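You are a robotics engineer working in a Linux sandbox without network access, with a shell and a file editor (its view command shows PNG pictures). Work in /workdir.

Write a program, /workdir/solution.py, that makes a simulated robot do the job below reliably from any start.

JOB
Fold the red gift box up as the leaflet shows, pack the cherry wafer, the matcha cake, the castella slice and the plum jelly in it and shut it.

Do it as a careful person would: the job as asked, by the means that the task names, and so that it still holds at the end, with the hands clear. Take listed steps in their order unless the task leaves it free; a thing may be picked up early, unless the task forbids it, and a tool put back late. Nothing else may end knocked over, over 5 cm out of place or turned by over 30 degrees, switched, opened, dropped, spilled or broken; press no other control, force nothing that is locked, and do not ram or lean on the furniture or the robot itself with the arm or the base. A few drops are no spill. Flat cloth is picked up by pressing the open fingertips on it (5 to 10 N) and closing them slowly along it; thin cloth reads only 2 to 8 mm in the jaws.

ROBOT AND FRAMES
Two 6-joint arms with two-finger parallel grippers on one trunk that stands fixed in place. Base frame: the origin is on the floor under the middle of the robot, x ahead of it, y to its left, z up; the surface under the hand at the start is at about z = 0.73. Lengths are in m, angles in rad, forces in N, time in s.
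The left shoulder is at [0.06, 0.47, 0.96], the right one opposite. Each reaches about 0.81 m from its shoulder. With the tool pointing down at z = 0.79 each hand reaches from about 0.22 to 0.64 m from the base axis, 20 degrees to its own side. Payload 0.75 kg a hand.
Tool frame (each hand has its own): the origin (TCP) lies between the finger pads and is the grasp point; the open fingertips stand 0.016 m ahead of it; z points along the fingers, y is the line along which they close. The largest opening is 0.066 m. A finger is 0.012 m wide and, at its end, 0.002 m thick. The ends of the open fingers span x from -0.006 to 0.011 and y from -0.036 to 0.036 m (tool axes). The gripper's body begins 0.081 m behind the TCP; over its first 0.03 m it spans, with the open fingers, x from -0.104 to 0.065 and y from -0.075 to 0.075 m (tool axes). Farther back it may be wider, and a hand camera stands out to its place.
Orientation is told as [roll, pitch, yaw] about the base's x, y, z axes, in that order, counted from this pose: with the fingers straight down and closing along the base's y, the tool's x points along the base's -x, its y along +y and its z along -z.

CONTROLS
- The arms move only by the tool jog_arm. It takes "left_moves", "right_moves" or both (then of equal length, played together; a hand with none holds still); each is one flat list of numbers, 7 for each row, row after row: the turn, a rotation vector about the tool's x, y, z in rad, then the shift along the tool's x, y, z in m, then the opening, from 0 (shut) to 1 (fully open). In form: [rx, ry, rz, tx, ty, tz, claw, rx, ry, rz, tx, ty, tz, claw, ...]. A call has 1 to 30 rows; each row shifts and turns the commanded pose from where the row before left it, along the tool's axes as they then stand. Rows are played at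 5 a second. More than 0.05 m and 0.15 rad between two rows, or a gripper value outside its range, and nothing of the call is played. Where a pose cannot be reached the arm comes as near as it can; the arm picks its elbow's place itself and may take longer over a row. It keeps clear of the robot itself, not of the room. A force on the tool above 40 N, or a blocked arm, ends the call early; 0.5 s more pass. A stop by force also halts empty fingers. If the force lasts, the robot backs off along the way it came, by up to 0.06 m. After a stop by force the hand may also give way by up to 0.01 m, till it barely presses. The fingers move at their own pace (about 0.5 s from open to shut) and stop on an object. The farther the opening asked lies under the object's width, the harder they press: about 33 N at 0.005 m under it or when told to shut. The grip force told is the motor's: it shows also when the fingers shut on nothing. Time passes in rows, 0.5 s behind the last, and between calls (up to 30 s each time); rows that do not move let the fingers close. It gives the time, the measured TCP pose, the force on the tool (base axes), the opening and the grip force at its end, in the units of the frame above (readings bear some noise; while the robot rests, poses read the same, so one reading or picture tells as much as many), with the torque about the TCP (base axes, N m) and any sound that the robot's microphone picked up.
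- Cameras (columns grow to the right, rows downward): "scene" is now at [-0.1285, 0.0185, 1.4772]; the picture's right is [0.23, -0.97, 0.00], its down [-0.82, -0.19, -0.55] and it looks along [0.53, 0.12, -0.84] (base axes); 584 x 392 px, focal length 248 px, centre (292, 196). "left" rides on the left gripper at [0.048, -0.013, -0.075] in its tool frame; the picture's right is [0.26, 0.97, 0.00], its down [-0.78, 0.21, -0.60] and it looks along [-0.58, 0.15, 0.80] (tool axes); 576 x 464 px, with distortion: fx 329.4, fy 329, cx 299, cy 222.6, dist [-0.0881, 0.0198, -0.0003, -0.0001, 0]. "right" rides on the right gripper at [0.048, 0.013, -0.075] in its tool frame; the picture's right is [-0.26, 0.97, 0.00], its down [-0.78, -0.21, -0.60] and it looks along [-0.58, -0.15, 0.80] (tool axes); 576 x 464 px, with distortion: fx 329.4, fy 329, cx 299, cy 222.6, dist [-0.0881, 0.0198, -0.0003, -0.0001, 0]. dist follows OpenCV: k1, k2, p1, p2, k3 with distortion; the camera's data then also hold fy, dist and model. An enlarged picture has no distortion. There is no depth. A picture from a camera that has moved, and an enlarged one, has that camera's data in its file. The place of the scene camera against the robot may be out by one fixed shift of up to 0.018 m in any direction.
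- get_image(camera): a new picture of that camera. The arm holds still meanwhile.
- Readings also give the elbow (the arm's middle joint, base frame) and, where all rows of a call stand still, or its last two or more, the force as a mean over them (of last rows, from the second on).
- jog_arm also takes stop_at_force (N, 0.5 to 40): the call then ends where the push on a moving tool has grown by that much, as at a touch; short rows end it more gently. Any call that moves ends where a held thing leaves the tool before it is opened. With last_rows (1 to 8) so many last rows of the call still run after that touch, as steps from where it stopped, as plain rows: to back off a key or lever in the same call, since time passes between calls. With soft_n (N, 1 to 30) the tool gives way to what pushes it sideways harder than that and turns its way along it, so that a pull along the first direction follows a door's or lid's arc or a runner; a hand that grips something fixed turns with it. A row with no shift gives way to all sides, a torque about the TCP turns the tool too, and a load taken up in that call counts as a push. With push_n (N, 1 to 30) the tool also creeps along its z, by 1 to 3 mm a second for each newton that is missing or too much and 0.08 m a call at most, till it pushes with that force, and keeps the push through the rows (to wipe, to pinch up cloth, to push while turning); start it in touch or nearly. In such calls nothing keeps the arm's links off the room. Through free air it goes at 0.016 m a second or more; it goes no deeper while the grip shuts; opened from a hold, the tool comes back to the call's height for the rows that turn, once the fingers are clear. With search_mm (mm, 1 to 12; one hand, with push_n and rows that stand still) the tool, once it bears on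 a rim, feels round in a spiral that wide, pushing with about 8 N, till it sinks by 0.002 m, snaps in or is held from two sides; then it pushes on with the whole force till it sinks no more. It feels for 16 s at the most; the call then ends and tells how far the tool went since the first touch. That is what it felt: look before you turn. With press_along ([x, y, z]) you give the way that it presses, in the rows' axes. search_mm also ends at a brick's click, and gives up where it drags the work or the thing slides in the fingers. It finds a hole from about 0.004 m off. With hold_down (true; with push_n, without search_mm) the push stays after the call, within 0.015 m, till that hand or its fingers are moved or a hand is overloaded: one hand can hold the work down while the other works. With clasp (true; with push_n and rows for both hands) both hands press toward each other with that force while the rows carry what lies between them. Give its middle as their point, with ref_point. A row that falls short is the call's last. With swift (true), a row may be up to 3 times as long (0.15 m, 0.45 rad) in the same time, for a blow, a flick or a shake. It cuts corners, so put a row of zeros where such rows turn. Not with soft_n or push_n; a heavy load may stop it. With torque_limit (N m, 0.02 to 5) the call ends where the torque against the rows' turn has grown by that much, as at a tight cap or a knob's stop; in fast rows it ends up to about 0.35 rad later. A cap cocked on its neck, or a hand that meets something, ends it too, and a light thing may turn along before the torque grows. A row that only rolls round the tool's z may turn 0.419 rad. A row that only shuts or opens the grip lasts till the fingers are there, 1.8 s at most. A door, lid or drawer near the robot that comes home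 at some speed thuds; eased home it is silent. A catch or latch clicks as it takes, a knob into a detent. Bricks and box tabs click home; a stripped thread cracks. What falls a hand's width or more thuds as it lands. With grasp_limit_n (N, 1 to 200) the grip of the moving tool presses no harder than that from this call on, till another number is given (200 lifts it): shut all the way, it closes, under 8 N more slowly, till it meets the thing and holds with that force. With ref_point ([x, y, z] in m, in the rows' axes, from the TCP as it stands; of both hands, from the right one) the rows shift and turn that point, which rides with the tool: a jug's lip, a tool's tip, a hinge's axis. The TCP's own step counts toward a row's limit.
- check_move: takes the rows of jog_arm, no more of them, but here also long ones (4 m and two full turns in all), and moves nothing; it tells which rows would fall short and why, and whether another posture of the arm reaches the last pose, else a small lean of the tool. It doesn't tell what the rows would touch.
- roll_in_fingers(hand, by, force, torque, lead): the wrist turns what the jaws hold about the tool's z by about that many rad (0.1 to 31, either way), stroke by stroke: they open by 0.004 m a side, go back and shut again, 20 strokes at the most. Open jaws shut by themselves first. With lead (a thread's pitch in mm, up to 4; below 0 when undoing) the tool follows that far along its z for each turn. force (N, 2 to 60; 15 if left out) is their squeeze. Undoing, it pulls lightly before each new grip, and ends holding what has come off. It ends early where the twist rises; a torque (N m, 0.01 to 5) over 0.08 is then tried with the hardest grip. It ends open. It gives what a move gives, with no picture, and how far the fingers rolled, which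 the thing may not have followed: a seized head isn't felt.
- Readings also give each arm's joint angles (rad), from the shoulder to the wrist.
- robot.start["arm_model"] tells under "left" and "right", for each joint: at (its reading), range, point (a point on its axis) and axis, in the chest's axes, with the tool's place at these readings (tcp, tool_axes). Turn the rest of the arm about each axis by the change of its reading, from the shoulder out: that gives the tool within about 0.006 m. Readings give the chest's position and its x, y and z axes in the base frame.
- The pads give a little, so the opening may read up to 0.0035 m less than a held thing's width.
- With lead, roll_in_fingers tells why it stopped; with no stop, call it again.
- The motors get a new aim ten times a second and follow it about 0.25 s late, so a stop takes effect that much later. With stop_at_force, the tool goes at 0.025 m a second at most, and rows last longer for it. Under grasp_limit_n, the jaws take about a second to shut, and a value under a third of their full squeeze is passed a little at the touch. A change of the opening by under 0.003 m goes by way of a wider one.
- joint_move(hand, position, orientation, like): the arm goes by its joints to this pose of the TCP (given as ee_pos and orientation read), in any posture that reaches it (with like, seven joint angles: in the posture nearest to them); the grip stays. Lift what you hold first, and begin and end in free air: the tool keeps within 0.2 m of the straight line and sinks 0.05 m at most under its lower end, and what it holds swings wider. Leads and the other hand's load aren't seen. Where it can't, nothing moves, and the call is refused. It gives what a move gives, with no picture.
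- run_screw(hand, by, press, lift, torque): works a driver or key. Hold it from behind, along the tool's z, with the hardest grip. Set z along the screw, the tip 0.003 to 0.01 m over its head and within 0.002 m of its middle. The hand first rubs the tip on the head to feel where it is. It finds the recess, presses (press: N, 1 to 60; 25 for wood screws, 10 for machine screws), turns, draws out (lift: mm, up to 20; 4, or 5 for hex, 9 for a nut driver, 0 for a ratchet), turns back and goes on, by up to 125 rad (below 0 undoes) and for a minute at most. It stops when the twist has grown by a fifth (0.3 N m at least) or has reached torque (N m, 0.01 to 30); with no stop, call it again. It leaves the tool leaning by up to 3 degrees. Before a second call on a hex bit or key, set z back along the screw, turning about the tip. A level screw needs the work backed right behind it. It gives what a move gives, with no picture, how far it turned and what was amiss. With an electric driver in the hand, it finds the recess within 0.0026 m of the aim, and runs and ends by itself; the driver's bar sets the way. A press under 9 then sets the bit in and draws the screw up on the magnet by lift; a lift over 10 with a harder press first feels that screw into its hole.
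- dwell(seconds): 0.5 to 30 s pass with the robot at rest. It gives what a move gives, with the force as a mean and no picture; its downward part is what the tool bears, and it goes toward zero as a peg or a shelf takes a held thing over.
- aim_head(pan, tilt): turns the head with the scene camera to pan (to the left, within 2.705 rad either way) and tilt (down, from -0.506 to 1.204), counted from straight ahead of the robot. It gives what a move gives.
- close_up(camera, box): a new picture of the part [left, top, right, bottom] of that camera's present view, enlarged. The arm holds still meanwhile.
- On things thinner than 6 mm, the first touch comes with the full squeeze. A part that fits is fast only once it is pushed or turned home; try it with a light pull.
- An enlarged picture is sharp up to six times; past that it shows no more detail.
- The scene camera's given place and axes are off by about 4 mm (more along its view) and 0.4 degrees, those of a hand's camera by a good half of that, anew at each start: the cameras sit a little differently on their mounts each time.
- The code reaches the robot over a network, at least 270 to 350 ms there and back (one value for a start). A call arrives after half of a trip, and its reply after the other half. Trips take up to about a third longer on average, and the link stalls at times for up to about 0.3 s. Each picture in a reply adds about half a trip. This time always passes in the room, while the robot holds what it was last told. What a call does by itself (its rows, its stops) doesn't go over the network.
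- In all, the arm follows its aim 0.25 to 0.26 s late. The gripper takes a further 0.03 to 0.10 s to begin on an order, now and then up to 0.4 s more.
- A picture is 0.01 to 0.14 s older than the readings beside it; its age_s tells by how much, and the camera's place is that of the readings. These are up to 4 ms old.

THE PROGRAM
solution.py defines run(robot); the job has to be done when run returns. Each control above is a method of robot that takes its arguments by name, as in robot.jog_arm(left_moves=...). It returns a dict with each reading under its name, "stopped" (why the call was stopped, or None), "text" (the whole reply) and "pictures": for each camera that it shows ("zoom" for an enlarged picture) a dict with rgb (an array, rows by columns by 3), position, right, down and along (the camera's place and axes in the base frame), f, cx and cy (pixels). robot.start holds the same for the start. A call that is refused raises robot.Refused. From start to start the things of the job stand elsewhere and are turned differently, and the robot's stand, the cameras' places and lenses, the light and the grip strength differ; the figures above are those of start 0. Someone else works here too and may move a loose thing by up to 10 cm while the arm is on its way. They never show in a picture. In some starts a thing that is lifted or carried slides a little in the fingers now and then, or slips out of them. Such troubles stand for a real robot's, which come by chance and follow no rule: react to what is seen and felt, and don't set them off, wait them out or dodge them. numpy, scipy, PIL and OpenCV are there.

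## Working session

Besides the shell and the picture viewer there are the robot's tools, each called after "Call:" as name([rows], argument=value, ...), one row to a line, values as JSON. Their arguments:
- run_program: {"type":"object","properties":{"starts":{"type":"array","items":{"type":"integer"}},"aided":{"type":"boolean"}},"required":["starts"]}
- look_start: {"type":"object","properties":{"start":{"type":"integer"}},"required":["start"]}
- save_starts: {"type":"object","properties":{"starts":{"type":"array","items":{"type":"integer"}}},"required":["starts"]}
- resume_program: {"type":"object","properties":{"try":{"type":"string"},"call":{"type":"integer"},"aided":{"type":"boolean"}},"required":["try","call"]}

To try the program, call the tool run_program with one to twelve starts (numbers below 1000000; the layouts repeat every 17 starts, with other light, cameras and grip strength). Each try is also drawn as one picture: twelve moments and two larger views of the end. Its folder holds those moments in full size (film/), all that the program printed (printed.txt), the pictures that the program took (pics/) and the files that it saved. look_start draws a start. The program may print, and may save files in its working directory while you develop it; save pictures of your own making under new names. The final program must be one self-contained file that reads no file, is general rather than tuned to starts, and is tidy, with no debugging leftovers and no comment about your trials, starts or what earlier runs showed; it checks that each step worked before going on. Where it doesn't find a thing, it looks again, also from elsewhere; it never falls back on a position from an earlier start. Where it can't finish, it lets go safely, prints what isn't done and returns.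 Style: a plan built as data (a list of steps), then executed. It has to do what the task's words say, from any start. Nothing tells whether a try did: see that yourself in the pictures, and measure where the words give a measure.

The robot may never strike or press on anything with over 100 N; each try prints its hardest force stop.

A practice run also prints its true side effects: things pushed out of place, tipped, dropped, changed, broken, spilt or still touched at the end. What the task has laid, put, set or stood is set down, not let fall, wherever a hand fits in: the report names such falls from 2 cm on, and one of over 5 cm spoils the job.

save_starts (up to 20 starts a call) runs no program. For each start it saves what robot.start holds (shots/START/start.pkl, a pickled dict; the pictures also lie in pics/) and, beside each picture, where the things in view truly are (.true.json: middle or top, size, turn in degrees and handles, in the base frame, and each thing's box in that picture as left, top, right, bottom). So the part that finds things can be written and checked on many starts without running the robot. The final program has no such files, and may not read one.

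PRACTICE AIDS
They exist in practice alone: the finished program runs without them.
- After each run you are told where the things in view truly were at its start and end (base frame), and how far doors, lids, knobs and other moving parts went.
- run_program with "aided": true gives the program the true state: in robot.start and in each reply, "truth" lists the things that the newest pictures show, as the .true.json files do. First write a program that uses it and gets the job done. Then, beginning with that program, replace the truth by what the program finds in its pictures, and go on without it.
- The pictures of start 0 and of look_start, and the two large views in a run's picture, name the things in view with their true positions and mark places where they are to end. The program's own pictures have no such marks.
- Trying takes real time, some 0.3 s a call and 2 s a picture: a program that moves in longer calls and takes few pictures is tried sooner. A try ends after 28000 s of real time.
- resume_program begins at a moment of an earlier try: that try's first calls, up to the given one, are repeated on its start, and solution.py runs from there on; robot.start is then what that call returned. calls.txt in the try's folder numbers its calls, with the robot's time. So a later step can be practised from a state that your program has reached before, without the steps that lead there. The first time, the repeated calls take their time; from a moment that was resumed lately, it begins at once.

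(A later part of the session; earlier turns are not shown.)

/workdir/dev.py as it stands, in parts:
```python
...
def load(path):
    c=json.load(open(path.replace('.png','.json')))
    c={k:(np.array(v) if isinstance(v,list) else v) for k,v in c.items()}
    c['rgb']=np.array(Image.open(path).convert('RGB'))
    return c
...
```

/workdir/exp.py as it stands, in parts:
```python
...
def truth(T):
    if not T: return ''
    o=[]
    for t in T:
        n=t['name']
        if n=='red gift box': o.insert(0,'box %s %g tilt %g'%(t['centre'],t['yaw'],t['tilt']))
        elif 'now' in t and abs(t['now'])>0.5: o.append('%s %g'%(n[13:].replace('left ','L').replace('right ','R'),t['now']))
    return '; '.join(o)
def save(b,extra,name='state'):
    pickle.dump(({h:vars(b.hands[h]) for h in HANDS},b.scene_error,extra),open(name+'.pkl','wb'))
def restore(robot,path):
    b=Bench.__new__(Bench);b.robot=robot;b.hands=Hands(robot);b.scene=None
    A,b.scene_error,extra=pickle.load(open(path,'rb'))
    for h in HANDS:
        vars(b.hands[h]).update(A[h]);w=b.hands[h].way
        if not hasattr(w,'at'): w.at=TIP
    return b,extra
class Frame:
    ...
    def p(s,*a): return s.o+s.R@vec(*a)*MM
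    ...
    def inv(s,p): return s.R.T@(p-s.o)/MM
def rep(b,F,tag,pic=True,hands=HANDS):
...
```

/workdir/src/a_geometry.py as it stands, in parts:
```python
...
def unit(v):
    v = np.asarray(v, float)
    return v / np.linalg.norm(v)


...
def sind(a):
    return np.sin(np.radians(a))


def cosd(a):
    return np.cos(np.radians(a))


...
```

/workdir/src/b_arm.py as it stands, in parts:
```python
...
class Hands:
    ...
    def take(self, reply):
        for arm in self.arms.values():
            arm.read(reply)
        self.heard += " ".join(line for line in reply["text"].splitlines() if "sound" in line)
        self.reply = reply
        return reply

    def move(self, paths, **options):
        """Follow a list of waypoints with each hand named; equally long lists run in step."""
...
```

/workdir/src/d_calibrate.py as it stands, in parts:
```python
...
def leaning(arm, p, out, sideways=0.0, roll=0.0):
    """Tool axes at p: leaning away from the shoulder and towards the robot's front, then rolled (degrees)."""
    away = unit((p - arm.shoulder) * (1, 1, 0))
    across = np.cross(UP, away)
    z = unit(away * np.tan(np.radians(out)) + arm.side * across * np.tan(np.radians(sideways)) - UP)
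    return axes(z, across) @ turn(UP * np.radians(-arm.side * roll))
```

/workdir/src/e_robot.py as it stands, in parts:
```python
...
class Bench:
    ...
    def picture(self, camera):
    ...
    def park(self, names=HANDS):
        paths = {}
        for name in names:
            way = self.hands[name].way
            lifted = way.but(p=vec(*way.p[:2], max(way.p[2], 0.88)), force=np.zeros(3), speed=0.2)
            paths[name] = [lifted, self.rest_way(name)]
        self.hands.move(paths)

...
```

```bash
cd /workdir; cat src/c_vision.py src/d_calibrate.py src/e_robot.py
```

```text
from b_arm import *  # DEV
# ----------------------------------------------------------------- cameras

class View:
    """A picture with its camera."""

    def __init__(self, picture):
        self.rgb = np.asarray(picture["rgb"])
        self.place = np.array(picture["position"], float)
        self.rot = Rotation.from_matrix(np.stack([picture[k] for k in ("right", "down", "along")], 1)).as_matrix()
        self.focal = vec(picture["f"], picture.get("fy", picture["f"]))
        self.centre = vec(picture["cx"], picture["cy"])
        self.dist = np.array(picture.get("dist", np.zeros(5)), float)
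        self.told = (self.place, self.rot)
        self.size = vec(self.rgb.shape[1], self.rgb.shape[0])
        self.hidden = np.zeros(self.rgb.shape[:2], bool)
        rgb = cv2.GaussianBlur(self.rgb.astype(np.float32), (0, 0), 0.7)
        self.red = rgb[..., 0] - rgb[..., 1:].max(2)
        self.smooth = rgb

    def project(self, points, pose=None):
        place, rot = pose or (self.place, self.rot)
        local = (np.asarray(points) - place) @ rot
        flat = local[..., :2] / np.maximum(local[..., 2:], 1e-3)
        r2 = np.minimum((flat ** 2).sum(-1, keepdims=True), 3.0)
        return self.centre + self.focal * flat * (1 + self.dist[0] * r2 + self.dist[1] * r2 ** 2)

    def rays(self, pixels):
        bent = (np.asarray(pixels, float) - self.centre) / self.focal
        flat = bent
        for _ in range(8):
            r2 = (flat ** 2).sum(-1, keepdims=True)
            flat = bent / (1 + self.dist[0] * r2 + self.dist[1] * r2 ** 2)
        return np.concatenate([flat, np.ones_like(flat[..., :1])], -1) @ self.rot.T

    def on_level(self, pixels, z):
        rays = self.rays(pixels)
        return self.place + rays * (z - self.place[2]) / rays[..., 2:]

    def sample(self, image, pixels, outside=np.nan):
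        return map_coordinates(image, [pixels[..., 1] - 0.5, pixels[..., 0] - 0.5], order=1, cval=outside)

    def shows(self, pixels):
        inside = ((pixels > 2) & (pixels < self.size - 2)).all(-1)
        at = np.clip(pixels, 0, self.size - 1).astype(int)
        return inside & ~self.hidden[at[..., 1], at[..., 0]]

    def card(self):
        """Mask of what has the card's red."""
        r, g, b = np.moveaxis(self.smooth, 2, 0)
        return (self.red > 0.27 * r) & (r > 45) & (g - b < 0.3 * (r - b))


def nudged(pose, change):
    return pose[0] + change[:3], turn(change[3:]) @ pose[1]


def find_edges(view, pixels, normals, reach):
    """Along each outward normal, where red ends: the pixel, and whether there is such an edge."""
    steps = np.arange(-reach - 2, reach + 2.1, 0.5)
    profile = view.sample(view.red, pixels[:, None] + steps[:, None] * normals[:, None])
    drop, steps = np.nan_to_num(profile[:, :-4] - profile[:, 4:]), steps[2:-2]
    best, each = np.argmax(drop * (1 - 0.3 * np.abs(steps) / reach), 1), np.arange(len(pixels))
    near = np.clip(best[:, None] + np.arange(-3, 4), 0, len(steps) - 1)
    weight = np.maximum(drop[each[:, None], near], 0) ** 2 + 1e-9
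    found = pixels + normals * ((weight * steps[near]).sum(1) / weight.sum(1))[:, None]
    return found, (drop[each, best] > 22) & view.shows(found)


# --------------------------------------------------------------- the blank

# Half of the flat blank's outline and one of its slots, in mm: u across, v from the floor's middle to the lid.
OUTLINE = np.array([
    (70.8, 323.3), (82.4, 283.7), (87.9, 283.8), (88, 276.7), (127.3, 261.1), (127.3, 180.3), (118.7, 163.3),
    (108.6, 148.7), (99.6, 140.4), (93.4, 137.4), (87.9, 136.7), (87.9, 130.8), (91.7, 130.8), (91.7, 81),
    (95.1, 79), (95.1, 134.1), (127.9, 134.1), (138, 113.9), (138, 79), (139.9, 79), (139.9, -79), (138, -79),
    (138, -118.5), (128.1, -138.6), (95.2, -138.6), (95.2, -79), (92.5, -81), (93.4, -130), (89.3, -130),
    (86.3, -183.2), (68, -183.2), (66, -186.3), (34, -186.3), (32, -183.2)]) * MM
SLOT = np.array([(32.1, -72.9), (68.9, -72.9), (68.9, -77.5), (32.1, -77.5)]) * MM
BLANK = np.vstack([OUTLINE, OUTLINE[::-1] * (-1, 1)])


def along_edges(rings, pitch=5 * MM):
    """Points along closed polygons, with the outward normal at each."""
    points, normals = [], []
    for ring in rings:
        for a, b in zip(ring, np.roll(ring, -1, 0)):
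            n = int(np.linalg.norm(b - a) / pitch + 0.1)
            d = unit(b - a)
            points += [a + (b - a) * (k + 0.5) / n for k in range(n)]
            normals += [(-d[1], d[0])] * n
    return np.array(points), np.array(normals)


RIM, RIM_OUT = along_edges([BLANK, SLOT[::-1], SLOT * (-1, 1)])


def laid(place, flat, z=TABLE + CARD):
    """Points of the flat blank lying at place = (x, y, yaw)."""
    c, s = np.cos(place[2]), np.sin(place[2])
    return np.stack([place[0] + c * flat[..., 0] - s * flat[..., 1],
                     place[1] + s * flat[..., 0] + c * flat[..., 1], z + 0 * flat[..., 0]], -1)


def match_blank(view, pose, place, reach):
    """Match the blank's rim to edges in the picture: the rim points, their pixels, normals, and the count in view."""
    pixels = view.project(laid(place, RIM), pose)
    tangent = view.project(laid(place, RIM + RIM_OUT[:, ::-1] * (MM, -MM)), pose) - pixels
    outward = view.project(laid(place, RIM + RIM_OUT * MM), pose) - pixels
    normals = tangent[:, ::-1] * (-1, 1) / (np.linalg.norm(tangent, axis=1, keepdims=True) + 1e-9)
    normals *= np.sign((normals * outward).sum(1, keepdims=True))
    found, good = find_edges(view, pixels, normals, reach)
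    rays = laid(place, RIM) - pose[0]
    ahead = rays @ pose[1][:, 2] > 0.6 * np.linalg.norm(rays, axis=1)
    good &= ahead
    return RIM[good], found[good], normals[good], (view.shows(pixels) & ahead).sum()


def fit_blank(view, model, x, spread, reaches):
    """Fit x, for which model(x) gives the camera's pose and the blank's place, to the blank's rim.

    Gives x, its information matrix, the number of rim points that agree, and their share of those in view."""
    first = np.array(x, float)
    for reach in reaches:
        rim, found, normals, seen = match_blank(view, *model(x), reach)
        if len(rim) < 12:
            return first, np.zeros((len(first),) * 2), 0, 0.0

        def gaps(x):
            pose, place = model(x)
            return ((view.project(laid(place, rim), pose) - found) * normals).sum(1)

        for _ in range(3):
            weight = 1 / np.hypot(max(0.4, reach / 5), gaps(x))
            x, info = solve(lambda x: np.r_[weight * gaps(x), (x - first) / spread], x, 1e-5, 1)
    agree = (np.abs(gaps(x)) < 1.0).sum()
    return x, info, agree, agree / max(seen, 1)


def rough_blank(view):
    """Place of the flat blank, from the overlap of its shape with the red on the table."""
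    cell = 4 * MM
    xs, ys = np.arange(0.05, 0.95, cell), np.arange(-0.65, 0.65, cell)
    grid = np.stack([*np.meshgrid(xs, ys), np.full((len(ys), len(xs)), TABLE + CARD)], -1)
    red = view.sample(view.card().astype(np.float32), view.project(grid), 0.0)
    half, best = 85, (0.0, None)
    red = cv2.copyMakeBorder(red, half, half, half, half, cv2.BORDER_CONSTANT)
    for yaw in np.radians(np.arange(0, 360, 3)):
        shape = np.zeros((2 * half + 1,) * 2, np.float32)
        cv2.fillPoly(shape, [np.round(laid((0, 0, yaw), BLANK)[:, :2] / cell + half).astype(np.int32)], 1.0)
        shape = (2 * shape - cv2.dilate(shape, np.ones((9, 9)))) / shape.sum()
        _, score, _, at = cv2.minMaxLoc(cv2.matchTemplate(red, shape, cv2.TM_CCORR))
        if score > best[0]:
            best = (score, vec(xs[at[0]], ys[at[1]], yaw))
    return best[1] if best[0] > 0.6 else None
from c_vision import *  # DEV
# ------------------------------------------------------------- calibration

# Outline of an open finger's end as the hand's camera sees it (tool axes, mm, the +y finger).
FINGER_EDGES = np.array([[(12.4, 42.6, -4), (8.5, 35.2, 16)],
                         [(8.5, 33.0, 16), (-1.2, 33.0, 16)],
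                         [(-1.2, 33.0, 16), (-10.9, 36.0, -4)]]) * MM
ERROR_SPREAD = np.r_[[0.012] * 3, [0.04] * 3, [0.008] * 3, [0.002] * 3, [0.003] * 3]
# Views of the blank for calibration: lean away from the shoulder, lean sideways, roll (degrees), aim in x and y.
LOOKS = [(0, 0, 0, 0.0, 0.06), (0, -15, 65, -0.02, 0.10), (15, 30, 60, 0.02, 0.03), (20, 35, -30, 0.04, 0.06),
         (-10, 10, -80, -0.02, 0.12), (5, -30, -100, -0.04, 0.10), (15, -35, -20, -0.04, 0.02)]


def finger_mask(view, arm):
    """Where the open fingers hide a hand camera's picture."""
    hull = np.array([(10, 32, 18), (-4, 32, 18), (-26, 38, -60), (10, 37, 18), (30, 60, -48), (-26, 60, -60)]) * MM
    tcp, rot = arm.chain(arm.q)[:2]
    mask = np.zeros(view.rgb.shape[:2], np.uint8)
    for s in (1, -1):
        pixels = view.project(tcp + hull * (1, s, 1) @ rot.T, view.told)
        cv2.fillConvexPoly(mask, cv2.convexHull(np.clip(pixels, -3000, 3000).astype(np.int32)), 1)
    return cv2.dilate(mask, np.ones((17, 17))) > 0


def hand_camera(arm, q, told, error=None):
    """True pose of a hand's camera, from the pose told with its picture."""
    error = arm.error if error is None else error
    tcp, rot = arm.chain(q)[:2]
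    true_tcp, true_rot = arm.true_tool(q, error)
    return (true_tcp + true_rot @ (rot.T @ (told[0] - tcp) + error[9:12]),
            true_rot @ turn(error[12:15]) @ rot.T @ told[1])


def finger_residual(arm, shots):
    """A function of the arm's errors: how far the fingers' ends lie from where the pictures show them."""
    q, view = shots[0]["q"], shots[0]["view"]
    bright = np.percentile([s["view"].smooth.max(2) for s in shots], 75, axis=0)
    along = np.linspace(0.2, 0.8, 5)[:, None]
    ends = np.array([edge * (1, s, 1) for s in (1, -1) for edge in FINGER_EDGES])
    points = np.concatenate([a + along * (b - a) for a, b in ends])
    heading = np.repeat([unit(b - a) for a, b in ends], len(along), 0)

    def pixels(error, points=points):
        tcp, rot = arm.true_tool(q, error)
        return view.project(tcp + points @ rot.T, hand_camera(arm, q, view.told, error))

    first = pixels(np.zeros(15))
    normals = (pixels(np.zeros(15), points + MM * heading) - first)[:, ::-1] * (-1, 1)
    normals /= np.linalg.norm(normals, axis=1, keepdims=True)
    normals *= np.repeat((1, -1), len(points) // 2)[:, None]
    steps = np.arange(-20, 20.1, 0.5)
    profile = view.sample(bright, first[:, None] + steps[:, None] * normals[:, None], 0.0)
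    rise = profile[:, 4:] - profile[:, :-4]
    good = rise.max(1) > 25
    found = first + normals * steps[2:-2][rise.argmax(1)][:, None]
    return lambda error: ((pixels(error) - found) * normals).sum(1) * good / 3.0


def pose_residual(shot, pose, place):
    """How badly a camera's pose and the blank's place agree with what a picture showed, in spreads."""
    spin = turn(UP * (shot["place"][2] - place[2]))
    position = spin @ (pose[0] - vec(place[0], place[1], 0)) + vec(*shot["place"][:2], 0)
    return shot["weight"] @ np.r_[position - shot["pose"][0], turn_of(spin @ pose[1] @ shot["pose"][1].T)]


def measure_pose(view, pose, place, search):
    """Pose of a camera against the blank, with its weight; None if the picture doesn't tell."""
    tries = [np.zeros(6)]
    if search:
        tries += [np.r_[0, 0, 0, pose[1] @ vec(a, b, 0)] for a, b in 0.07 * vec((1, 0), (-1, 0), (0, 1), (0, -1))]
    best = None
    for x in tries:
        fit = fit_blank(view, lambda x: (nudged(pose, x), place), x, np.repeat((0.03, 0.12), 3),
                        (40, 28, 18, 10, 5, 3, 3) if search else (14, 8, 4, 3))
        if best is None or fit[2] > best[2]:
            best = fit
        if best[3] > 0.85:
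            break
    x, info, agree, share = best
    if agree < 50 or share < 0.6:
        return None
    doubt = 2.0 * np.linalg.inv(info) + np.diag(np.repeat((0.4 * MM, 0.001), 3) ** 2)
    return dict(view=view, pose=nudged(pose, x), place=place, share=share,
                weight=np.linalg.cholesky(np.linalg.inv(doubt)).T)


def leaning(arm, p, out, sideways=0.0, roll=0.0):
    """Tool axes at p: leaning away from the shoulder and towards the robot's front, then rolled (degrees)."""
    away = unit((p - arm.shoulder) * (1, 1, 0))
    across = np.cross(UP, away)
    z = unit(away * np.tan(np.radians(out)) + arm.side * across * np.tan(np.radians(sideways)) - UP)
    return axes(z, across) @ turn(UP * np.radians(-arm.side * roll))
from d_calibrate import *  # DEV
# ------------------------------------------------------ looking and moving

HEAD = dict(pan=0.0, tilt=0.93)


class Bench:
    """The robot at its table: calibrated hands and cameras."""

    def __init__(self, robot):
        self.robot = robot
        self.hands = Hands(robot)
        self.scene_error = np.zeros(6)
        self.scene = None
        for name in HANDS:
            self.hands[name].read_camera(*View(robot.start["pictures"][name]).told)

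    def picture(self, camera):
        reply = self.robot.get_image(camera=camera)
        view = View(reply["pictures"][camera])
        if camera == "scene":
            view.place, view.rot = nudged(view.told, self.scene_error)
            self.scene = view
        else:
            arm = self.hands[camera]
            arm.read_camera(*view.told)
            view.place, view.rot = hand_camera(arm, arm.q, view.told)
            view.hidden = finger_mask(view, arm)
        return view

    def close_up(self, points, margin=8):
        """An enlarged scene picture that shows these points."""
        pixels = self.scene.project(points)
        low, high = pixels.min(0) - margin, pixels.max(0) + margin
        size = self.scene.size * np.clip(((high - low) / self.scene.size).max(), 1 / 6, 1)
        corner = np.clip((low + high - size) / 2, 0, self.scene.size - size)
        reply = self.robot.close_up(camera="scene", box=[int(a) for a in (*corner, *(corner + size))])
        view = View(reply["pictures"]["zoom"])
        view.place, view.rot = nudged(view.told, self.scene_error)
        return view

    def rest_way(self, name):
        arm = self.hands[name]
        p = vec(0.30, 0.43 * arm.side, 0.96)
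        return Way(p, DOWNWARD, JAW, speed=0.24)

    def park(self, names=HANDS):
        paths = {}
        for name in names:
            way = self.hands[name].way
            lifted = way.but(p=vec(*way.p[:2], max(way.p[2], 0.88)), force=np.zeros(3), speed=0.2)
            paths[name] = [lifted, self.rest_way(name)]
        self.hands.move(paths)

    def find_blank(self):
        """Place of the flat blank, and the enlarged picture that showed it."""
        place = rough_blank(self.picture("scene"))
        if place is None:
            return None, None
        view = self.close_up(laid(place, BLANK))
        place, _, agree, _ = fit_blank(view, lambda x: ((view.place, view.rot), x), place, vec(0.05, 0.05, 0.2),
                                       (20, 12, 8, 5))
        return place, view

    def look_round(self, name, place):
        """Pictures of the blank from one hand in many postures; its errors are fitted as they come."""
        arm, shots = self.hands[name], []
        middle = laid(place, vec(0, 0.06))
        for out, sideways, roll, dx, dy in LOOKS:
            aim = middle + vec(dx, arm.side * dy, 0)
            rot = leaning(arm, aim, out, sideways, roll)
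            p = aim - rot @ vec(-0.055, 0, 0.12)
            way = Way(vec(p[0], p[1], max(p[2], 0.84)), rot, JAW, speed=0.2)
            while np.linalg.norm(way.p - 0.21 * rot[:, 2] - arm.shoulder) > 0.56:
                way = way.but(0.02 * unit((arm.shoulder - way.p) * (1, 1, 0)))
            self.hands.move({name: [way, way]})
            view = self.picture(name)
            shot = measure_pose(view, (view.place, view.rot), place, True)
            print(name, 'look', np.round(arm.q, 2), shot and round(shot['share'], 2))  # DEV
            if shot:
                shots.append(dict(shot, q=arm.q))
                arm.error = solve(lambda e: self.arm_residual(arm, shots, e, place), arm.error, 1e-5, 2)[0]
        return shots

    @staticmethod
    def arm_residual(arm, shots, error, place):
        return np.concatenate([pose_residual(s, hand_camera(arm, s["q"], s["view"].told, error), place)
                               for s in shots] + [error / ERROR_SPREAD])

    def calibrate(self):
        """Fit the errors of both arms and all cameras, using the flat blank as the target; gives its place."""
        for name in HANDS:
            self.hands.swing(name, self.rest_way(name), self.hands[name].q)
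        self.robot.aim_head(**HEAD)
        place, view = self.find_blank()
        scene = measure_pose(view, (view.place, view.rot), place, False)
        shots = {}
        for name in HANDS:
            shots[name] = self.look_round(name, place)
            self.park([name])
        arms = [self.hands[name] for name in HANDS]
        fingers = [finger_residual(arm, shots[arm.name]) for arm in arms]

        def residual(x):
            parts = [pose_residual(scene, nudged(view.told, x[3:9]), x[:3]), x[3:9] / np.repeat((0.012, 0.006), 3)]
            for arm, finger, error in zip(arms, fingers, x[9:].reshape(2, 15)):
                gaps = finger(error)
                parts += [self.arm_residual(arm, shots[arm.name], error, x[:3]), gaps / (1 + gaps ** 2) ** 0.25]
            return np.concatenate(parts)

        x = solve(residual, np.r_[place, self.scene_error, arms[0].error, arms[1].error], 1e-5, 5)[0]
        print('calib', np.round(x[:3], 4), 'scene', np.round(x[3:9] * 1e3, 1), 'chi', np.sum(residual(x) ** 2), len(residual(x)), 'share', scene['share'])  # DEV
        print(np.round(x[9:].reshape(2, 15) * 1e3, 1), [np.round(f(e) * 2, 1) for f, e in zip(fingers, x[9:].reshape(2, 15))])  # DEV
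        self.scene_error = x[3:9]
        for arm, error in zip(arms, x[9:].reshape(2, 15)):
            arm.error = error
            arm.way = Way(*arm.tip(), arm.way.gap)
        return x[:3]
```

```bash
cd /workdir; cat exp.py dev.py solution.py; ls runs
```

```text
import sys,pickle;sys.path.insert(0,'/workdir/src')
from e_robot import *
np.set_printoptions(linewidth=200,suppress=True,precision=4)
def truth(T):
    if not T: return ''
    o=[]
    for t in T:
        n=t['name']
        if n=='red gift box': o.insert(0,'box %s %g tilt %g'%(t['centre'],t['yaw'],t['tilt']))
        elif 'now' in t and abs(t['now'])>0.5: o.append('%s %g'%(n[13:].replace('left ','L').replace('right ','R'),t['now']))
    return '; '.join(o)
def save(b,extra,name='state'):
    pickle.dump(({h:vars(b.hands[h]) for h in HANDS},b.scene_error,extra),open(name+'.pkl','wb'))
def restore(robot,path):
    b=Bench.__new__(Bench);b.robot=robot;b.hands=Hands(robot);b.scene=None
    A,b.scene_error,extra=pickle.load(open(path,'rb'))
    for h in HANDS:
        vars(b.hands[h]).update(A[h]);w=b.hands[h].way
        if not hasattr(w,'at'): w.at=TIP
    return b,extra
class Frame:
    def __init__(s,place): s.o=vec(place[0],place[1],TABLE);s.R=turn(UP*place[2])
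    def p(s,*a): return s.o+s.R@vec(*a)*MM
    def d(s,*a): return s.R@vec(*a)
    def inv(s,p): return s.R.T@(p-s.o)/MM
def rep(b,F,tag,pic=True,hands=HANDS):
    s=''
    for h in hands:
        a=b.hands[h];s+=' %s %s err %s f %s w %.1f|'%(h[0],np.round(F.inv(a.tip(a.way.at)[0]),1),np.round(F.inv(a.tip(a.way.at)[0])-F.inv(a.way.p),1),np.round(F.R.T@a.felt),a.width*1e3)
    T=b.hands.reply.get('truth')
    if pic:
        if b.scene is None: b.picture('scene')
        pix=b.scene.project(F.p(0,0,30) if pic in (True,1) else F.p(*pic));w=b.scene.size/4.5
        T=b.robot.close_up(camera='scene',box=[int(a) for a in(*(pix-w/2),*(pix+w/2))]).get('truth')
    print(tag,b.hands.reply['t'],s,truth(T),b.hands.heard);b.hands.heard=''
def ang(b,name):
    for t in b.hands.reply.get('truth') or []:
        if t['name']=='red gift box '+name: return t.get('now')
def boxpos(b):
    for t in b.hands.reply.get('truth') or []:
        if t['name']=='red gift box': return t['centre'],t['yaw']
def retruth(b,F,off):
    """frame from truth; off = calibrated minus true"""
    for t in b.hands.reply.get('truth') or []:
        if t['name']=='red gift box':
            G=Frame(vec(t['centre'][0],t['centre'][1],np.radians(t['yaw']))+off);F.o,F.R=G.o,G.R
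import json,numpy as np,cv2
from PIL import Image
def load(path):
    c=json.load(open(path.replace('.png','.json')))
    c={k:(np.array(v) if isinstance(v,list) else v) for k,v in c.items()}
    c['rgb']=np.array(Image.open(path).convert('RGB'))
    return c
def proj(c,X):
    d=np.asarray(X)-c['position']
    z=d@c['along'];x=d@c['right']/z;y=d@c['down']/z
    if 'dist' in c:
        k1,k2,p1,p2,k3=c['dist'];r2=x*x+y*y;s=1+k1*r2+k2*r2*r2+k3*r2**3
        x,y=x*s+2*p1*x*y+p2*(r2+2*x*x),y*s+p1*(r2+2*y*y)+2*p2*x*y
    return np.stack([c['cx']+c['f']*x,c['cy']+c.get('fy',c['f'])*y],-1)
def rect(c,o,yaw,ur,vr,z,s=3):
    v=np.arange(vr[1],vr[0],-1/s)/1000;u=np.arange(ur[1],ur[0],-1/s)/1000
    V,U=np.meshgrid(v,u)
    X=np.stack([o[0]+U*np.cos(yaw)-V*np.sin(yaw),o[1]+U*np.sin(yaw)+V*np.cos(yaw),0*U+z],-1)
    p=(proj(c,X)-0.5).astype(np.float32)
    return cv2.remap(c['rgb'],p[...,0],p[...,1],cv2.INTER_CUBIC)
def sheet(paths,out,cols=3,scale=1.0):
    ims=[Image.open(p).convert('RGB') if isinstance(p,str) else Image.fromarray(p) for p in paths]
    ims=[i.resize((int(i.width*scale),int(i.height*scale)),Image.LANCZOS) for i in ims]
    w=max(i.width for i in ims);h=max(i.height for i in ims)
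    cols=min(cols,len(ims))
    W=Image.new('RGB',(w*cols,h*((len(ims)+cols-1)//cols)))
    for j,i in enumerate(ims): W.paste(i,((j%cols)*w,(j//cols)*h))
    W.save(out)
if __name__=='__main__':
    import sys
    sheet(sys.argv[3:],'/workdir/pics/s.png',int(sys.argv[1]),float(sys.argv[2]))
import sys;sys.path.insert(0,'/workdir')
from exp import *
def run(robot):
    b,place=restore(robot,'/workdir/runs/009_start6/state.pkl');F=Frame(place);H=b.hands
    b.picture('scene');A=H['right'];off=place-vec(0.454,-0.016,np.radians(5.2))
    hold=Way(F.p(116,75,5),leaning(H['left'],F.p(116,75,4),28),0.03)
    H.move({'left':[hold.but(0.1*UP),hold.but(0.01*UP),hold.but(speed=0.03),hold.but(force=-15*UP)]})
    def R(psi,phi,lam):
        t=vec(sind(psi)*cosd(phi),-cosd(psi)*cosd(phi),-sind(phi))
        z=unit(vec(sind(lam),(sind(lam)*t[0]-cosd(lam)*t[2])/-t[1],-cosd(lam)))
        return F.R@np.stack([t,np.cross(z,t),z],1)
    CA,CB=vec(-1.2,33,16)*MM,vec(8.5,33,16)*MM
    V=[65]
    def w(u,z,rot,f=0,sp=0.03,at=CA,gap=JAW): return Way(F.p(u,V[0],z),rot,gap,F.d(1,0,0)*f,sp,at-vec(0,JAW-gap,0)/2)
    def st(tag): 
        e=F.inv(A.tip(CA)[0]);g=F.inv(A.tip(CB)[0]);z=[t['centre'][2] for t in H.reply['truth'] if t['name']=='red gift box left side']
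        return '%s A%.1f,%.1f B%.1f,%.1f a%s z%s|'%(tag,e[0],e[2],g[0],g[2],ang(b,'left side'),z)
    for f,lift,lam in[(2.5,12,10),(3.5,12,8),(2,12,5)]:
        R1=R(-14,-2,lam);o=''
        H.move({'right':[w(-147,40,R1,0,.2),w(-147,8,R1,0,.1),w(-147,0.5,R1),w(-140,0.5,R1),w(-140,0,R1,f)]});o+=st('in')
        H.move({'right':w(-140,lift,R1,f,0.02)});o+=st('lift')
        H.move({'right':w(-140,lift+2,R(-14,30,lam+10),f)});o+=st('roll')
        H.move({'right':w(-140,lift+2,R(15,30,lam+15),f)});o+=st('yaw')
        R3=R(20,25,42)
        H.move({'right':w(-140,lift+2,R3,f)});o+=st('lean')
        print(f,lift,lam,o,boxpos(b))
        if [t['centre'][2] for t in H.reply['truth'] if t['name']=='red gift box left side'][0]>0.736: break
        H.move({'right':[w(-147,20,R3)]});retruth(b,F,off)
    else: return
    def st(tag): print(tag,'lag',np.round(F.inv(A.tip(A.way.at)[0])-F.inv(A.way.p),1),ang(b,'left side'),boxpos(b)[0])
    def pol(th,r): return w(-91.7-r*cosd(th),1.5+r*sind(th),R3,at=CB,gap=JAW if th<30 else 0.02)
    H.move({'right':pol(8,40)});st(8);rep(b,F,'',1,[])
    h2=Way(F.p(30,70,5),leaning(H['left'],F.p(30,70,4),25,-15),0.0)
    H.move({'left':[hold,hold.but(0.03*UP),h2.but(0.03*UP),h2.but(speed=0.03),h2.but(force=-20*UP)]});st('held')
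    def pol(th,r,tau=0,gap=0.0):
        n=F.d(sind(th),0,cosd(th))
        return Way(F.p(-91.7-r*cosd(th),V[0]-10,1.5+r*sind(th))-1.5*MM*n,R3,gap,n*tau/r*1e3,0.05,CB-vec(0,JAW-gap,0)/2)
    def tq(t): return 0.2*np.radians(min(t,13)+0.38*max(t-13,0))
    H.move({'right':[pol(t,36,tq(t),JAW) for t in range(15,56,10)]});st(55)
    H.move({'right':[pol(55,36,tq(55),JAW),pol(20,45,0,JAW),pol(20,55,0,JAW),pol(20,55)]});st('free')
    def tq(t): return 0.04
    for top,wait in((100,0),(100,0),(100,0),(100,10),(100,30),(100,60),(100,120),(100,240)):
        H.move({'right':[pol(30,38)]+[pol(t,38,tq(t)) for t in [*range(40,top,10),top]]});a0=ang(b,'left side')
        for k in range(0,wait,30): H.take(robot.dwell(seconds=min(30,wait)))
        a1=ang(b,'left side')
        H.move({'right':[pol(t,38) for t in range(top,29,-10)]});print(wait,a0,a1,'free',ang(b,'left side'))
    H.move({'right':pol(30,70)})
    for k in range(3): H.take(robot.dwell(seconds=30));st('30s')
    save(b,place)
002_start6
003_start6
004_start10
004_start6
005_start10
005_start6
005_start7
006_start6
007_start6
008_start6
009_start6
010_start6
011_start6
012_start6
013_start6
014_start6
015_start6
016_start6
017_start6
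018_start6
019_start6
020_start6
021_start6
022_start6
023_start6
```

View /workdir/start0/pics/000_scene.png

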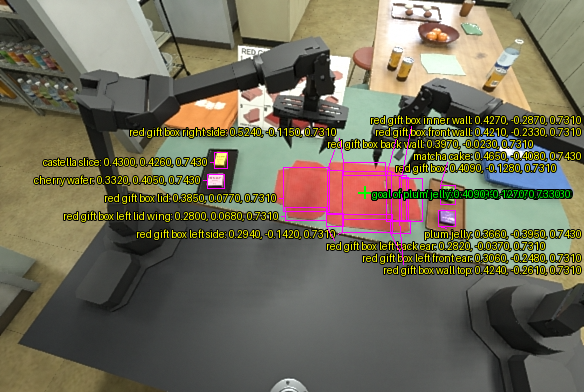

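```bash
cd /workdir; ls pics; ls runs/022_start6 runs/022_start6/pics runs/022_start6/film; cat runs/022_start6/solution.py | tail -25; cat runs/022_start6/printed.txt; python3 -c "
import json
d=json.load(open('shots/6/pics/000_scene.true.json'))
for t in d: print(json.dumps(t)[:420])
"
```

```text
all0.png
all1.png
leaf.png
rect.png
s.png
runs/022_start6:
calls.txt
film
film.png
pics
printed.txt
solution.py
state.pkl

runs/022_start6/film:
00_65s.png
01_70s.png
02_82s.png
03_87s.png
04_96s.png
05_104s.png
06_147s.png
07_158s.png
08_167s.png
09_206s.png
10_273s.png
11_273s.png

runs/022_start6/pics:
046_scene.json
046_scene.png
057_zoom.json
057_zoom.png
076_zoom.json
076_zoom.png
079_zoom.json
079_zoom.png
        R3=R(20,25,42)
        H.move({'right':w(-140,lift+2,R3,f)});o+=st('lean')
        print(f,lift,lam,o,boxpos(b))
        if [t['centre'][2] for t in H.reply['truth'] if t['name']=='red gift box left side'][0]>0.736: break
        H.move({'right':[w(-147,20,R3)]});retruth(b,F,off)
    else: return
    def st(tag): print(tag,'lag',np.round(F.inv(A.tip(A.way.at)[0])-F.inv(A.way.p),1),ang(b,'left side'),boxpos(b)[0])
    def pol(th,r): return w(-91.7-r*cosd(th),1.5+r*sind(th),R3,at=CB,gap=JAW if th<30 else 0.02)
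    H.move({'right':pol(8,40)});st(8);rep(b,F,'',1,[])
    h2=Way(F.p(30,70,5),leaning(H['left'],F.p(30,70,4),25,-15),0.0)
    H.move({'left':[hold,hold.but(0.03*UP),h2.but(0.03*UP),h2.but(speed=0.03),h2.but(force=-20*UP)]});st('held')
    def pol(th,r,tau=0,gap=0.0):
        n=F.d(sind(th),0,cosd(th))
        return Way(F.p(-91.7-r*cosd(th),V[0]-10,1.5+r*sind(th))-1.5*MM*n,R3,gap,n*tau/r*1e3,0.05,CB-vec(0,JAW-gap,0)/2)
    def tq(t): return 0.2*np.radians(min(t,13)+0.38*max(t-13,0))
    H.move({'right':[pol(t,36,tq(t),JAW) for t in range(15,56,10)]});st(55)
    H.move({'right':[pol(55,36,tq(55),JAW),pol(20,45,0,JAW),pol(20,55,0,JAW),pol(20,55)]});st('free')
    for top,wait in((90,0),(90,30),(130,0),(150,0),(165,0),(178,0),(178,30)):
        H.move({'right':[pol(20,38)]+[pol(t,38,tq(t)) for t in [*range(30,top,10),top]]});st(top)
        if wait: H.take(robot.dwell(seconds=wait))
        if top>160 and not wait: rep(b,F,'',1,[])
        H.move({'right':[pol(t,38) for t in range(top,15,-15)]});st('free')
    H.move({'right':pol(30,70)})
    for k in range(2): H.take(robot.dwell(seconds=30));st('30s')
    save(b,place)
2.5 12 10 in A-139.6,1.4 B-141.7,1.8 a-0.0 z[0.732]|lift A-139.1,10.7 B-141.3,11.1 a-0.0 z[0.74]|roll A-139.2,11.3 B-141.2,6.6 a0.2 z[0.741]|yaw A-140.5,10.9 B-138.4,6.2 a0.3 z[0.741]|lean A-135.9,12.5 B-132.9,8.3 a0.8 z[0.745]| ([0.455, -0.017, 0.737], 6.0)
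8 lag [ 2.1 -2.5 -3.9] 1.3 [0.455, -0.016, 0.736]
 90.1  box [0.455, -0.016, 0.736] 6 tilt 3; Lside 1.3; Rside 3; back wall 0.8; Rlid wing 0.8 
held lag [ 2.4 -1.4 -3.9] 14.7 [0.455, -0.016, 0.731]
55 lag [-6.4  3.3 -2.1] 44.6 [0.455, -0.016, 0.731]
free lag [ 3.7 -0.9  1.7] 20.5 [0.455, -0.016, 0.731]
90 lag [13.2 -5.1  5.4] 105.7 [0.455, -0.014, 0.731]
free lag [4.1 0.3 1.8] 53.5 [0.455, -0.014, 0.731]
90 lag [14.1 -5.   4.5] 107.0 [0.455, -0.014, 0.731]
free lag [ 2.5  0.6 -0.1] 65.1 [0.456, -0.013, 0.731]
130 lag [ 9.4 -9.2 -0.3] 138.0 [0.456, -0.013, 0.731]
free lag [ 3.8 -1.4  2.2] 73.8 [0.456, -0.013, 0.731]
150 lag [10.6 -5.3  6.3] 146.0 [0.458, -0.008, 0.731]
free lag [3.3 0.  1.5] 80.8 [0.458, -0.008, 0.731]
165 lag [13.7 -8.8  7.2] 159.0 [0.46, -0.006, 0.731]
 158.0  box [0.46, -0.006, 0.731] 3 tilt 0; Lside 159.8; Lback ear -73.8; Rside 1.4; Lfront ear -73.8; front wall 1.1; Rlid wing 0.8 
free lag [ 3.7 -1.8  3.3] 89.1 [0.46, -0.006, 0.731]
178 lag [18.1 -9.3 13.6] 161.6 [0.46, -0.004, 0.731]
 166.2  box [0.46, -0.004, 0.731] 3 tilt 0; Lside 161.6; Lback ear -78.9; Lfront ear -78.9; Rside 1.4; front wall 1.1; Rlid wing 0.8 
free lag [39.  -5.1 32.5] 82.4 [0.46, -0.004, 0.732]
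178 lag [ 43.1 -22.6  21.3] 138.3 [0.46, -0.004, 0.731]
free lag [36.1 -5.1 31.7] 82.5 [0.455, -0.006, 0.731]
30s lag [ 9.4 -1.8  3.9] 82.8 [0.453, -0.008, 0.731]
30s lag [ 9.2 -1.7  5.8] 82.8 [0.453, -0.008, 0.731]
"time_s"
"things"
```

View /workdir/pics/leaf.png

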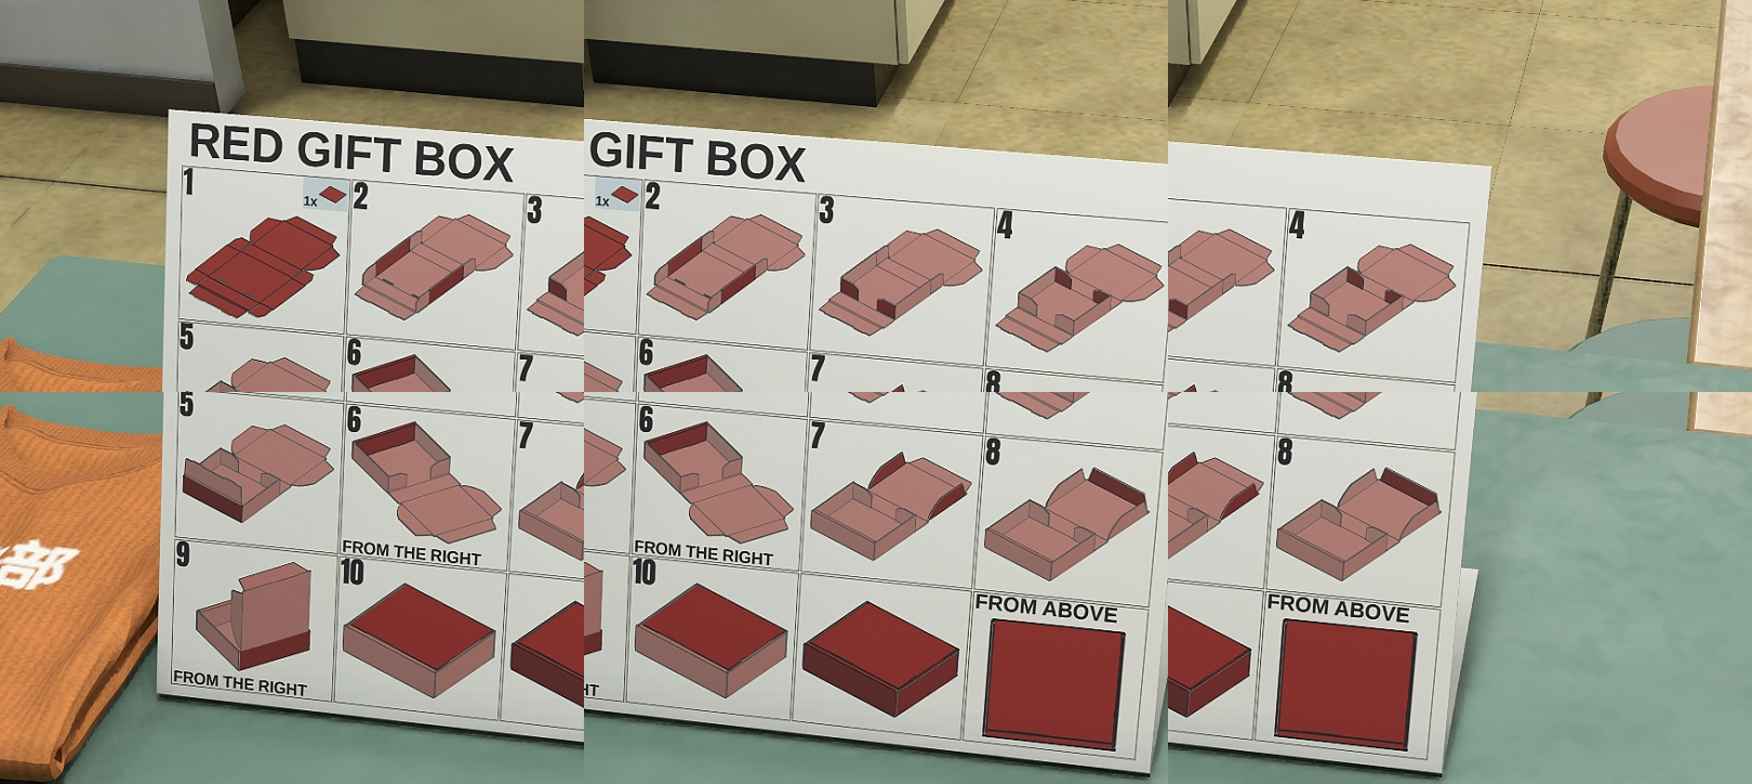

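```bash
cd /workdir; python3 -c "
import json
d=json.load(open('shots/6/pics/000_scene.true.json'))
for t in d['things']: print(json.dumps(t)[:520])
"; cat runs/023_start6/printed.txt
```

```text
{"name": "red gift box", "centre": [0.454, -0.016, 0.731], "size": [0.183, 0.163, 0.003], "yaw": 5.0, "tilt": 0, "foot_top_z": [0.73, 0.733], "box": [256, 160, 315, 212]}
{"name": "cherry wafer", "centre": [0.376, 0.439, 0.743], "size": [0.052, 0.052, 0.019], "yaw": -66.0, "tilt": 0, "foot_top_z": [0.734, 0.753], "box": [120, 200, 143, 222]}
{"name": "red gift box inside", "top": [0.454, -0.014, 0.733], "size": [0.156, 0.126], "yaw": 5.0}
{"name": "matcha cake", "centre": [0.369, -0.412, 0.743], "size": [0.04, 0.06, 0.019], "yaw": 13.0, "tilt": 0, "foot_top_z": [0.734, 0.753], "box": [403, 188, 428, 205]}
{"name": "castella slice", "centre": [0.469, 0.476, 0.743], "size": [0.038, 0.062, 0.019], "yaw": -71.0, "tilt": 0, "foot_top_z": [0.734, 0.753], "box": [119, 176, 135, 197]}
{"name": "plum jelly", "centre": [0.341, -0.316, 0.743], "size": [0.046, 0.046, 0.019], "yaw": 22.0, "tilt": 0, "foot_top_z": [0.734, 0.753], "box": [375, 197, 398, 216]}
{"name": "red gift box left front ear", "centre": [0.349, -0.134, 0.731], "handles": [[0.361, -0.155, 0.731]], "moves": "turns", "axis": [-1.0, -0.09, 0.0], "pivot": [0.346, -0.105, 0.731], "now": -0.0, "shut_open": [90.0, 0.0], "box": [314, 202, 336, 217]}
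{"name": "red gift box left side", "centre": [0.339, -0.027, 0.731], "moves": "turns", "axis": [-0.09, 1.0, 0.0], "pivot": [0.363, -0.024, 0.731], "now": 0.0, "shut_open": [90.0, 0.0], "box": [262, 204, 317, 225]}
{"name": "red gift box left lid wing", "centre": [0.329, 0.183, 0.731], "handles": [[0.315, 0.192, 0.731]], "moves": "turns", "axis": [-0.09, 1.0, 0.0], "pivot": [0.348, 0.182, 0.731], "now": 0.0, "shut_open": [90.0, 0.0], "box": [195, 212, 243, 230]}
{"name": "red gift box front wall", "centre": [0.464, -0.121, 0.731], "moves": "turns", "axis": [-1.0, -0.09, 0.0], "pivot": [0.462, -0.097, 0.731], "now": -0.0, "shut_open": [90.0, 0.0], "box": [304, 158, 331, 204]}
{"name": "red gift box lid", "centre": [0.434, 0.19, 0.731], "moves": "turns", "axis": [1.0, 0.09, 0.0], "pivot": [0.442, 0.113, 0.731], "now": 0.0, "shut_open": [90.0, 0.0], "box": [193, 169, 245, 220]}
{"name": "red gift box wall top", "centre": [0.466, -0.148, 0.731], "moves": "turns", "axis": [-1.0, -0.09, 0.0], "pivot": [0.466, -0.145, 0.731], "now": -0.0, "shut_open": [90.0, 0.0], "box": [318, 159, 332, 201]}
{"name": "red gift box inner wall", "centre": [0.469, -0.175, 0.731], "handles": [[0.47, -0.191, 0.731]], "moves": "turns", "axis": [-1.0, -0.09, 0.0], "pivot": [0.467, -0.151, 0.731], "now": 0.0, "shut_open": [90.0, 0.0], "box": [320, 158, 346, 201]}
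{"name": "red gift box lid flap", "centre": [0.425, 0.285, 0.731], "handles": [[0.424, 0.297, 0.731]], "moves": "turns", "axis": [1.0, 0.09, 0.0], "pivot": [0.427, 0.266, 0.731], "now": 0.0, "shut_open": [90.0, 0.0], "box": [179, 176, 195, 218]}
{"name": "red gift box left back ear", "centre": [0.329, 0.078, 0.731], "handles": [[0.337, 0.099, 0.731]], "moves": "turns", "axis": [1.0, 0.09, 0.0], "pivot": [0.331, 0.051, 0.731], "now": 0.0, "shut_open": [90.0, 0.0], "box": [244, 212, 264, 226]}
{"name": "red gift box back wall", "centre": [0.444, 0.09, 0.731], "moves": "turns", "axis": [1.0, 0.09, 0.0], "pivot": [0.446, 0.066, 0.731], "now": -0.0, "shut_open": [90.0, 0.0], "box": [241, 166, 261, 214]}
2.5 12 10 in A-139.5,1.4 B-141.7,1.7 a-0.0 z[0.732]|lift A-139.0,11.4 B-141.2,11.8 a0.1 z[0.74]|roll A-139.3,11.9 B-141.2,7.1 a0.3 z[0.741]|yaw A-140.3,11.6 B-138.3,6.8 a0.3 z[0.741]|lean A-135.4,13.0 B-132.4,8.8 a1.1 z[0.746]| ([0.456, -0.017, 0.738], 6.0)
8 lag [ 1.8 -3.1 -3.9] 1.3 [0.455, -0.017, 0.736]
 89.9  box [0.455, -0.017, 0.736] 6 tilt 3; Lside 1.3; Rside 3; back wall 0.8; Rlid wing 0.9 
held lag [ 2.5 -1.5 -3.9] 14.7 [0.456, -0.018, 0.731]
55 lag [-8.7  3.6 -3.1] 41.2 [0.456, -0.018, 0.731]
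free lag [ 3.4 -0.6  1.5] 18.8 [0.456, -0.017, 0.731]
0 16.7 16.7 free 16.7
0 16.7 16.7 free 16.7
0 16.7 16.7 free 16.7
10 16.7 16.7 free 16.7
30 16.7 16.6 free 16.6
60 16.6 16.6 free 16.6
120 16.6 16.6 free 16.6
240 16.6 16.5 free 16.5
30s lag [10.3  1.3  0.6] 16.5 [0.456, -0.015, 0.731]
30s lag [10.3  2.1  2.5] 16.5 [0.456, -0.015, 0.731]
30s lag [10.1  2.1  3.7] 16.5 [0.456, -0.015, 0.731]
```

```bash
cd /workdir; cat > solution.py <<'EOF'
import sys;sys.path.insert(0,'/workdir')
from exp import *
def run(robot):
    b,place=restore(robot,'/workdir/runs/009_start6/state.pkl');F=Frame(place);H=b.hands
    b.picture('scene');A=H['right'];off=place-vec(0.454,-0.016,np.radians(5.2))
    hold=Way(F.p(116,60,5),leaning(H['left'],F.p(116,60,4),30),0.03)
    H.move({'left':[hold.but(0.1*UP),hold.but(0.01*UP),hold.but(speed=0.03),hold.but(force=-15*UP)]})
    def R(psi,phi,lam):
        t=vec(sind(psi)*cosd(phi),-cosd(psi)*cosd(phi),-sind(phi))
        z=unit(vec(sind(lam),(sind(lam)*t[0]-cosd(lam)*t[2])/-t[1],-cosd(lam)))
        return F.R@np.stack([t,np.cross(z,t),z],1)
    def P(th,phi=30):
        e=vec(-cosd(th),0,sind(th));t=vec(0,1,0)
        z=-e*cosd(phi)+t*sind(phi);x=-t*cosd(phi)-e*sind(phi)
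        return F.R@np.stack([x,np.cross(z,x),z],1)
    CA,CB=vec(-1.2,33,16)*MM,vec(8.5,33,16)*MM;CM=(CA+CB)/2
    V=[30]
    def w(u,z,rot,f=0,sp=0.03,at=CA,gap=JAW): return Way(F.p(u,V[0],z),rot,gap,F.d(1,0,0)*f,sp,at-vec(0,JAW-gap,0)/2)
    def st(tag): 
        z=[t['centre'][2] for t in H.reply['truth'] if t['name']=='red gift box left side']
        print(tag,H.reply['t'],'lag',np.round(F.inv(A.tip(A.way.at)[0])-F.inv(A.way.p),1),'w %.1f'%(A.width*1e3),z,truth(H.reply['truth']))
    f,lift,lam=2.5,12,10
    R1=R(-14,-2,lam)
    H.move({'right':[w(-147,40,R1,0,.2),w(-147,8,R1,0,.1),w(-147,0.5,R1),w(-140,0.5,R1),w(-140,0,R1,f),w(-140,lift,R1,f,0.02)]});st('lift')
    H.move({'right':[w(-140,lift+2,R(-14,30,lam+10),f),w(-140,lift+2,R(15,30,lam+15),f),w(-140,lift+2,P(48),f)]});st('lean')
    H.move({'right':[w(-91.6-32,7,P(48),0,at=CM),w(-91.6-32,7,P(48),0,at=CM,gap=0.026)]});st('under')
    H.move({'right':[w(-91.6-27,8,P(48),0,at=CM,gap=0.013),w(-91.6-18,17,P(48),0,at=CM,gap=0.0)]});st('pinch')
    rep(b,F,'',(-90,0,30),[])
    H.move({'left':[hold,hold.but(0.03*UP)]});b.park(['left'])
    sh=vec(-0.04,-0.03,0)
    def pol(th,r=24,phi=30): return Way(F.p(-91.6-r*cosd(th),V[0],1.5+r*sind(th))+sh*min(1,(th-48)/42),P(th,phi),0,speed=0.08)
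    H.move({'right':[pol(t) for t in range(50,91,10)]});st(90)
    def pol(th,r=24,phi=30): return Way(F.p(-91.6-r*cosd(th),V[0],1.5+r*sind(th))+sh,P(th,phi),0,speed=0.08)
    print('save',H.reply['t']);save(b,(place,sh))
    for wait in (0,10,20,30,60,120):
        H.move({'right':[pol(t) for t in range(90,131,10)]});st(130)
        if wait==0: rep(b,F,'',(-90,0,30),[])
        for k in range(0,wait,30): H.take(robot.dwell(seconds=min(30,wait)))
        H.move({'right':[pol(t) for t in range(130,79,-10)]+[pol(80).but(gap=0.04)]*3});st('free after %d'%wait)
        H.move({'right':[pol(80)]*3})
EOF
```

```text
(no output)
```

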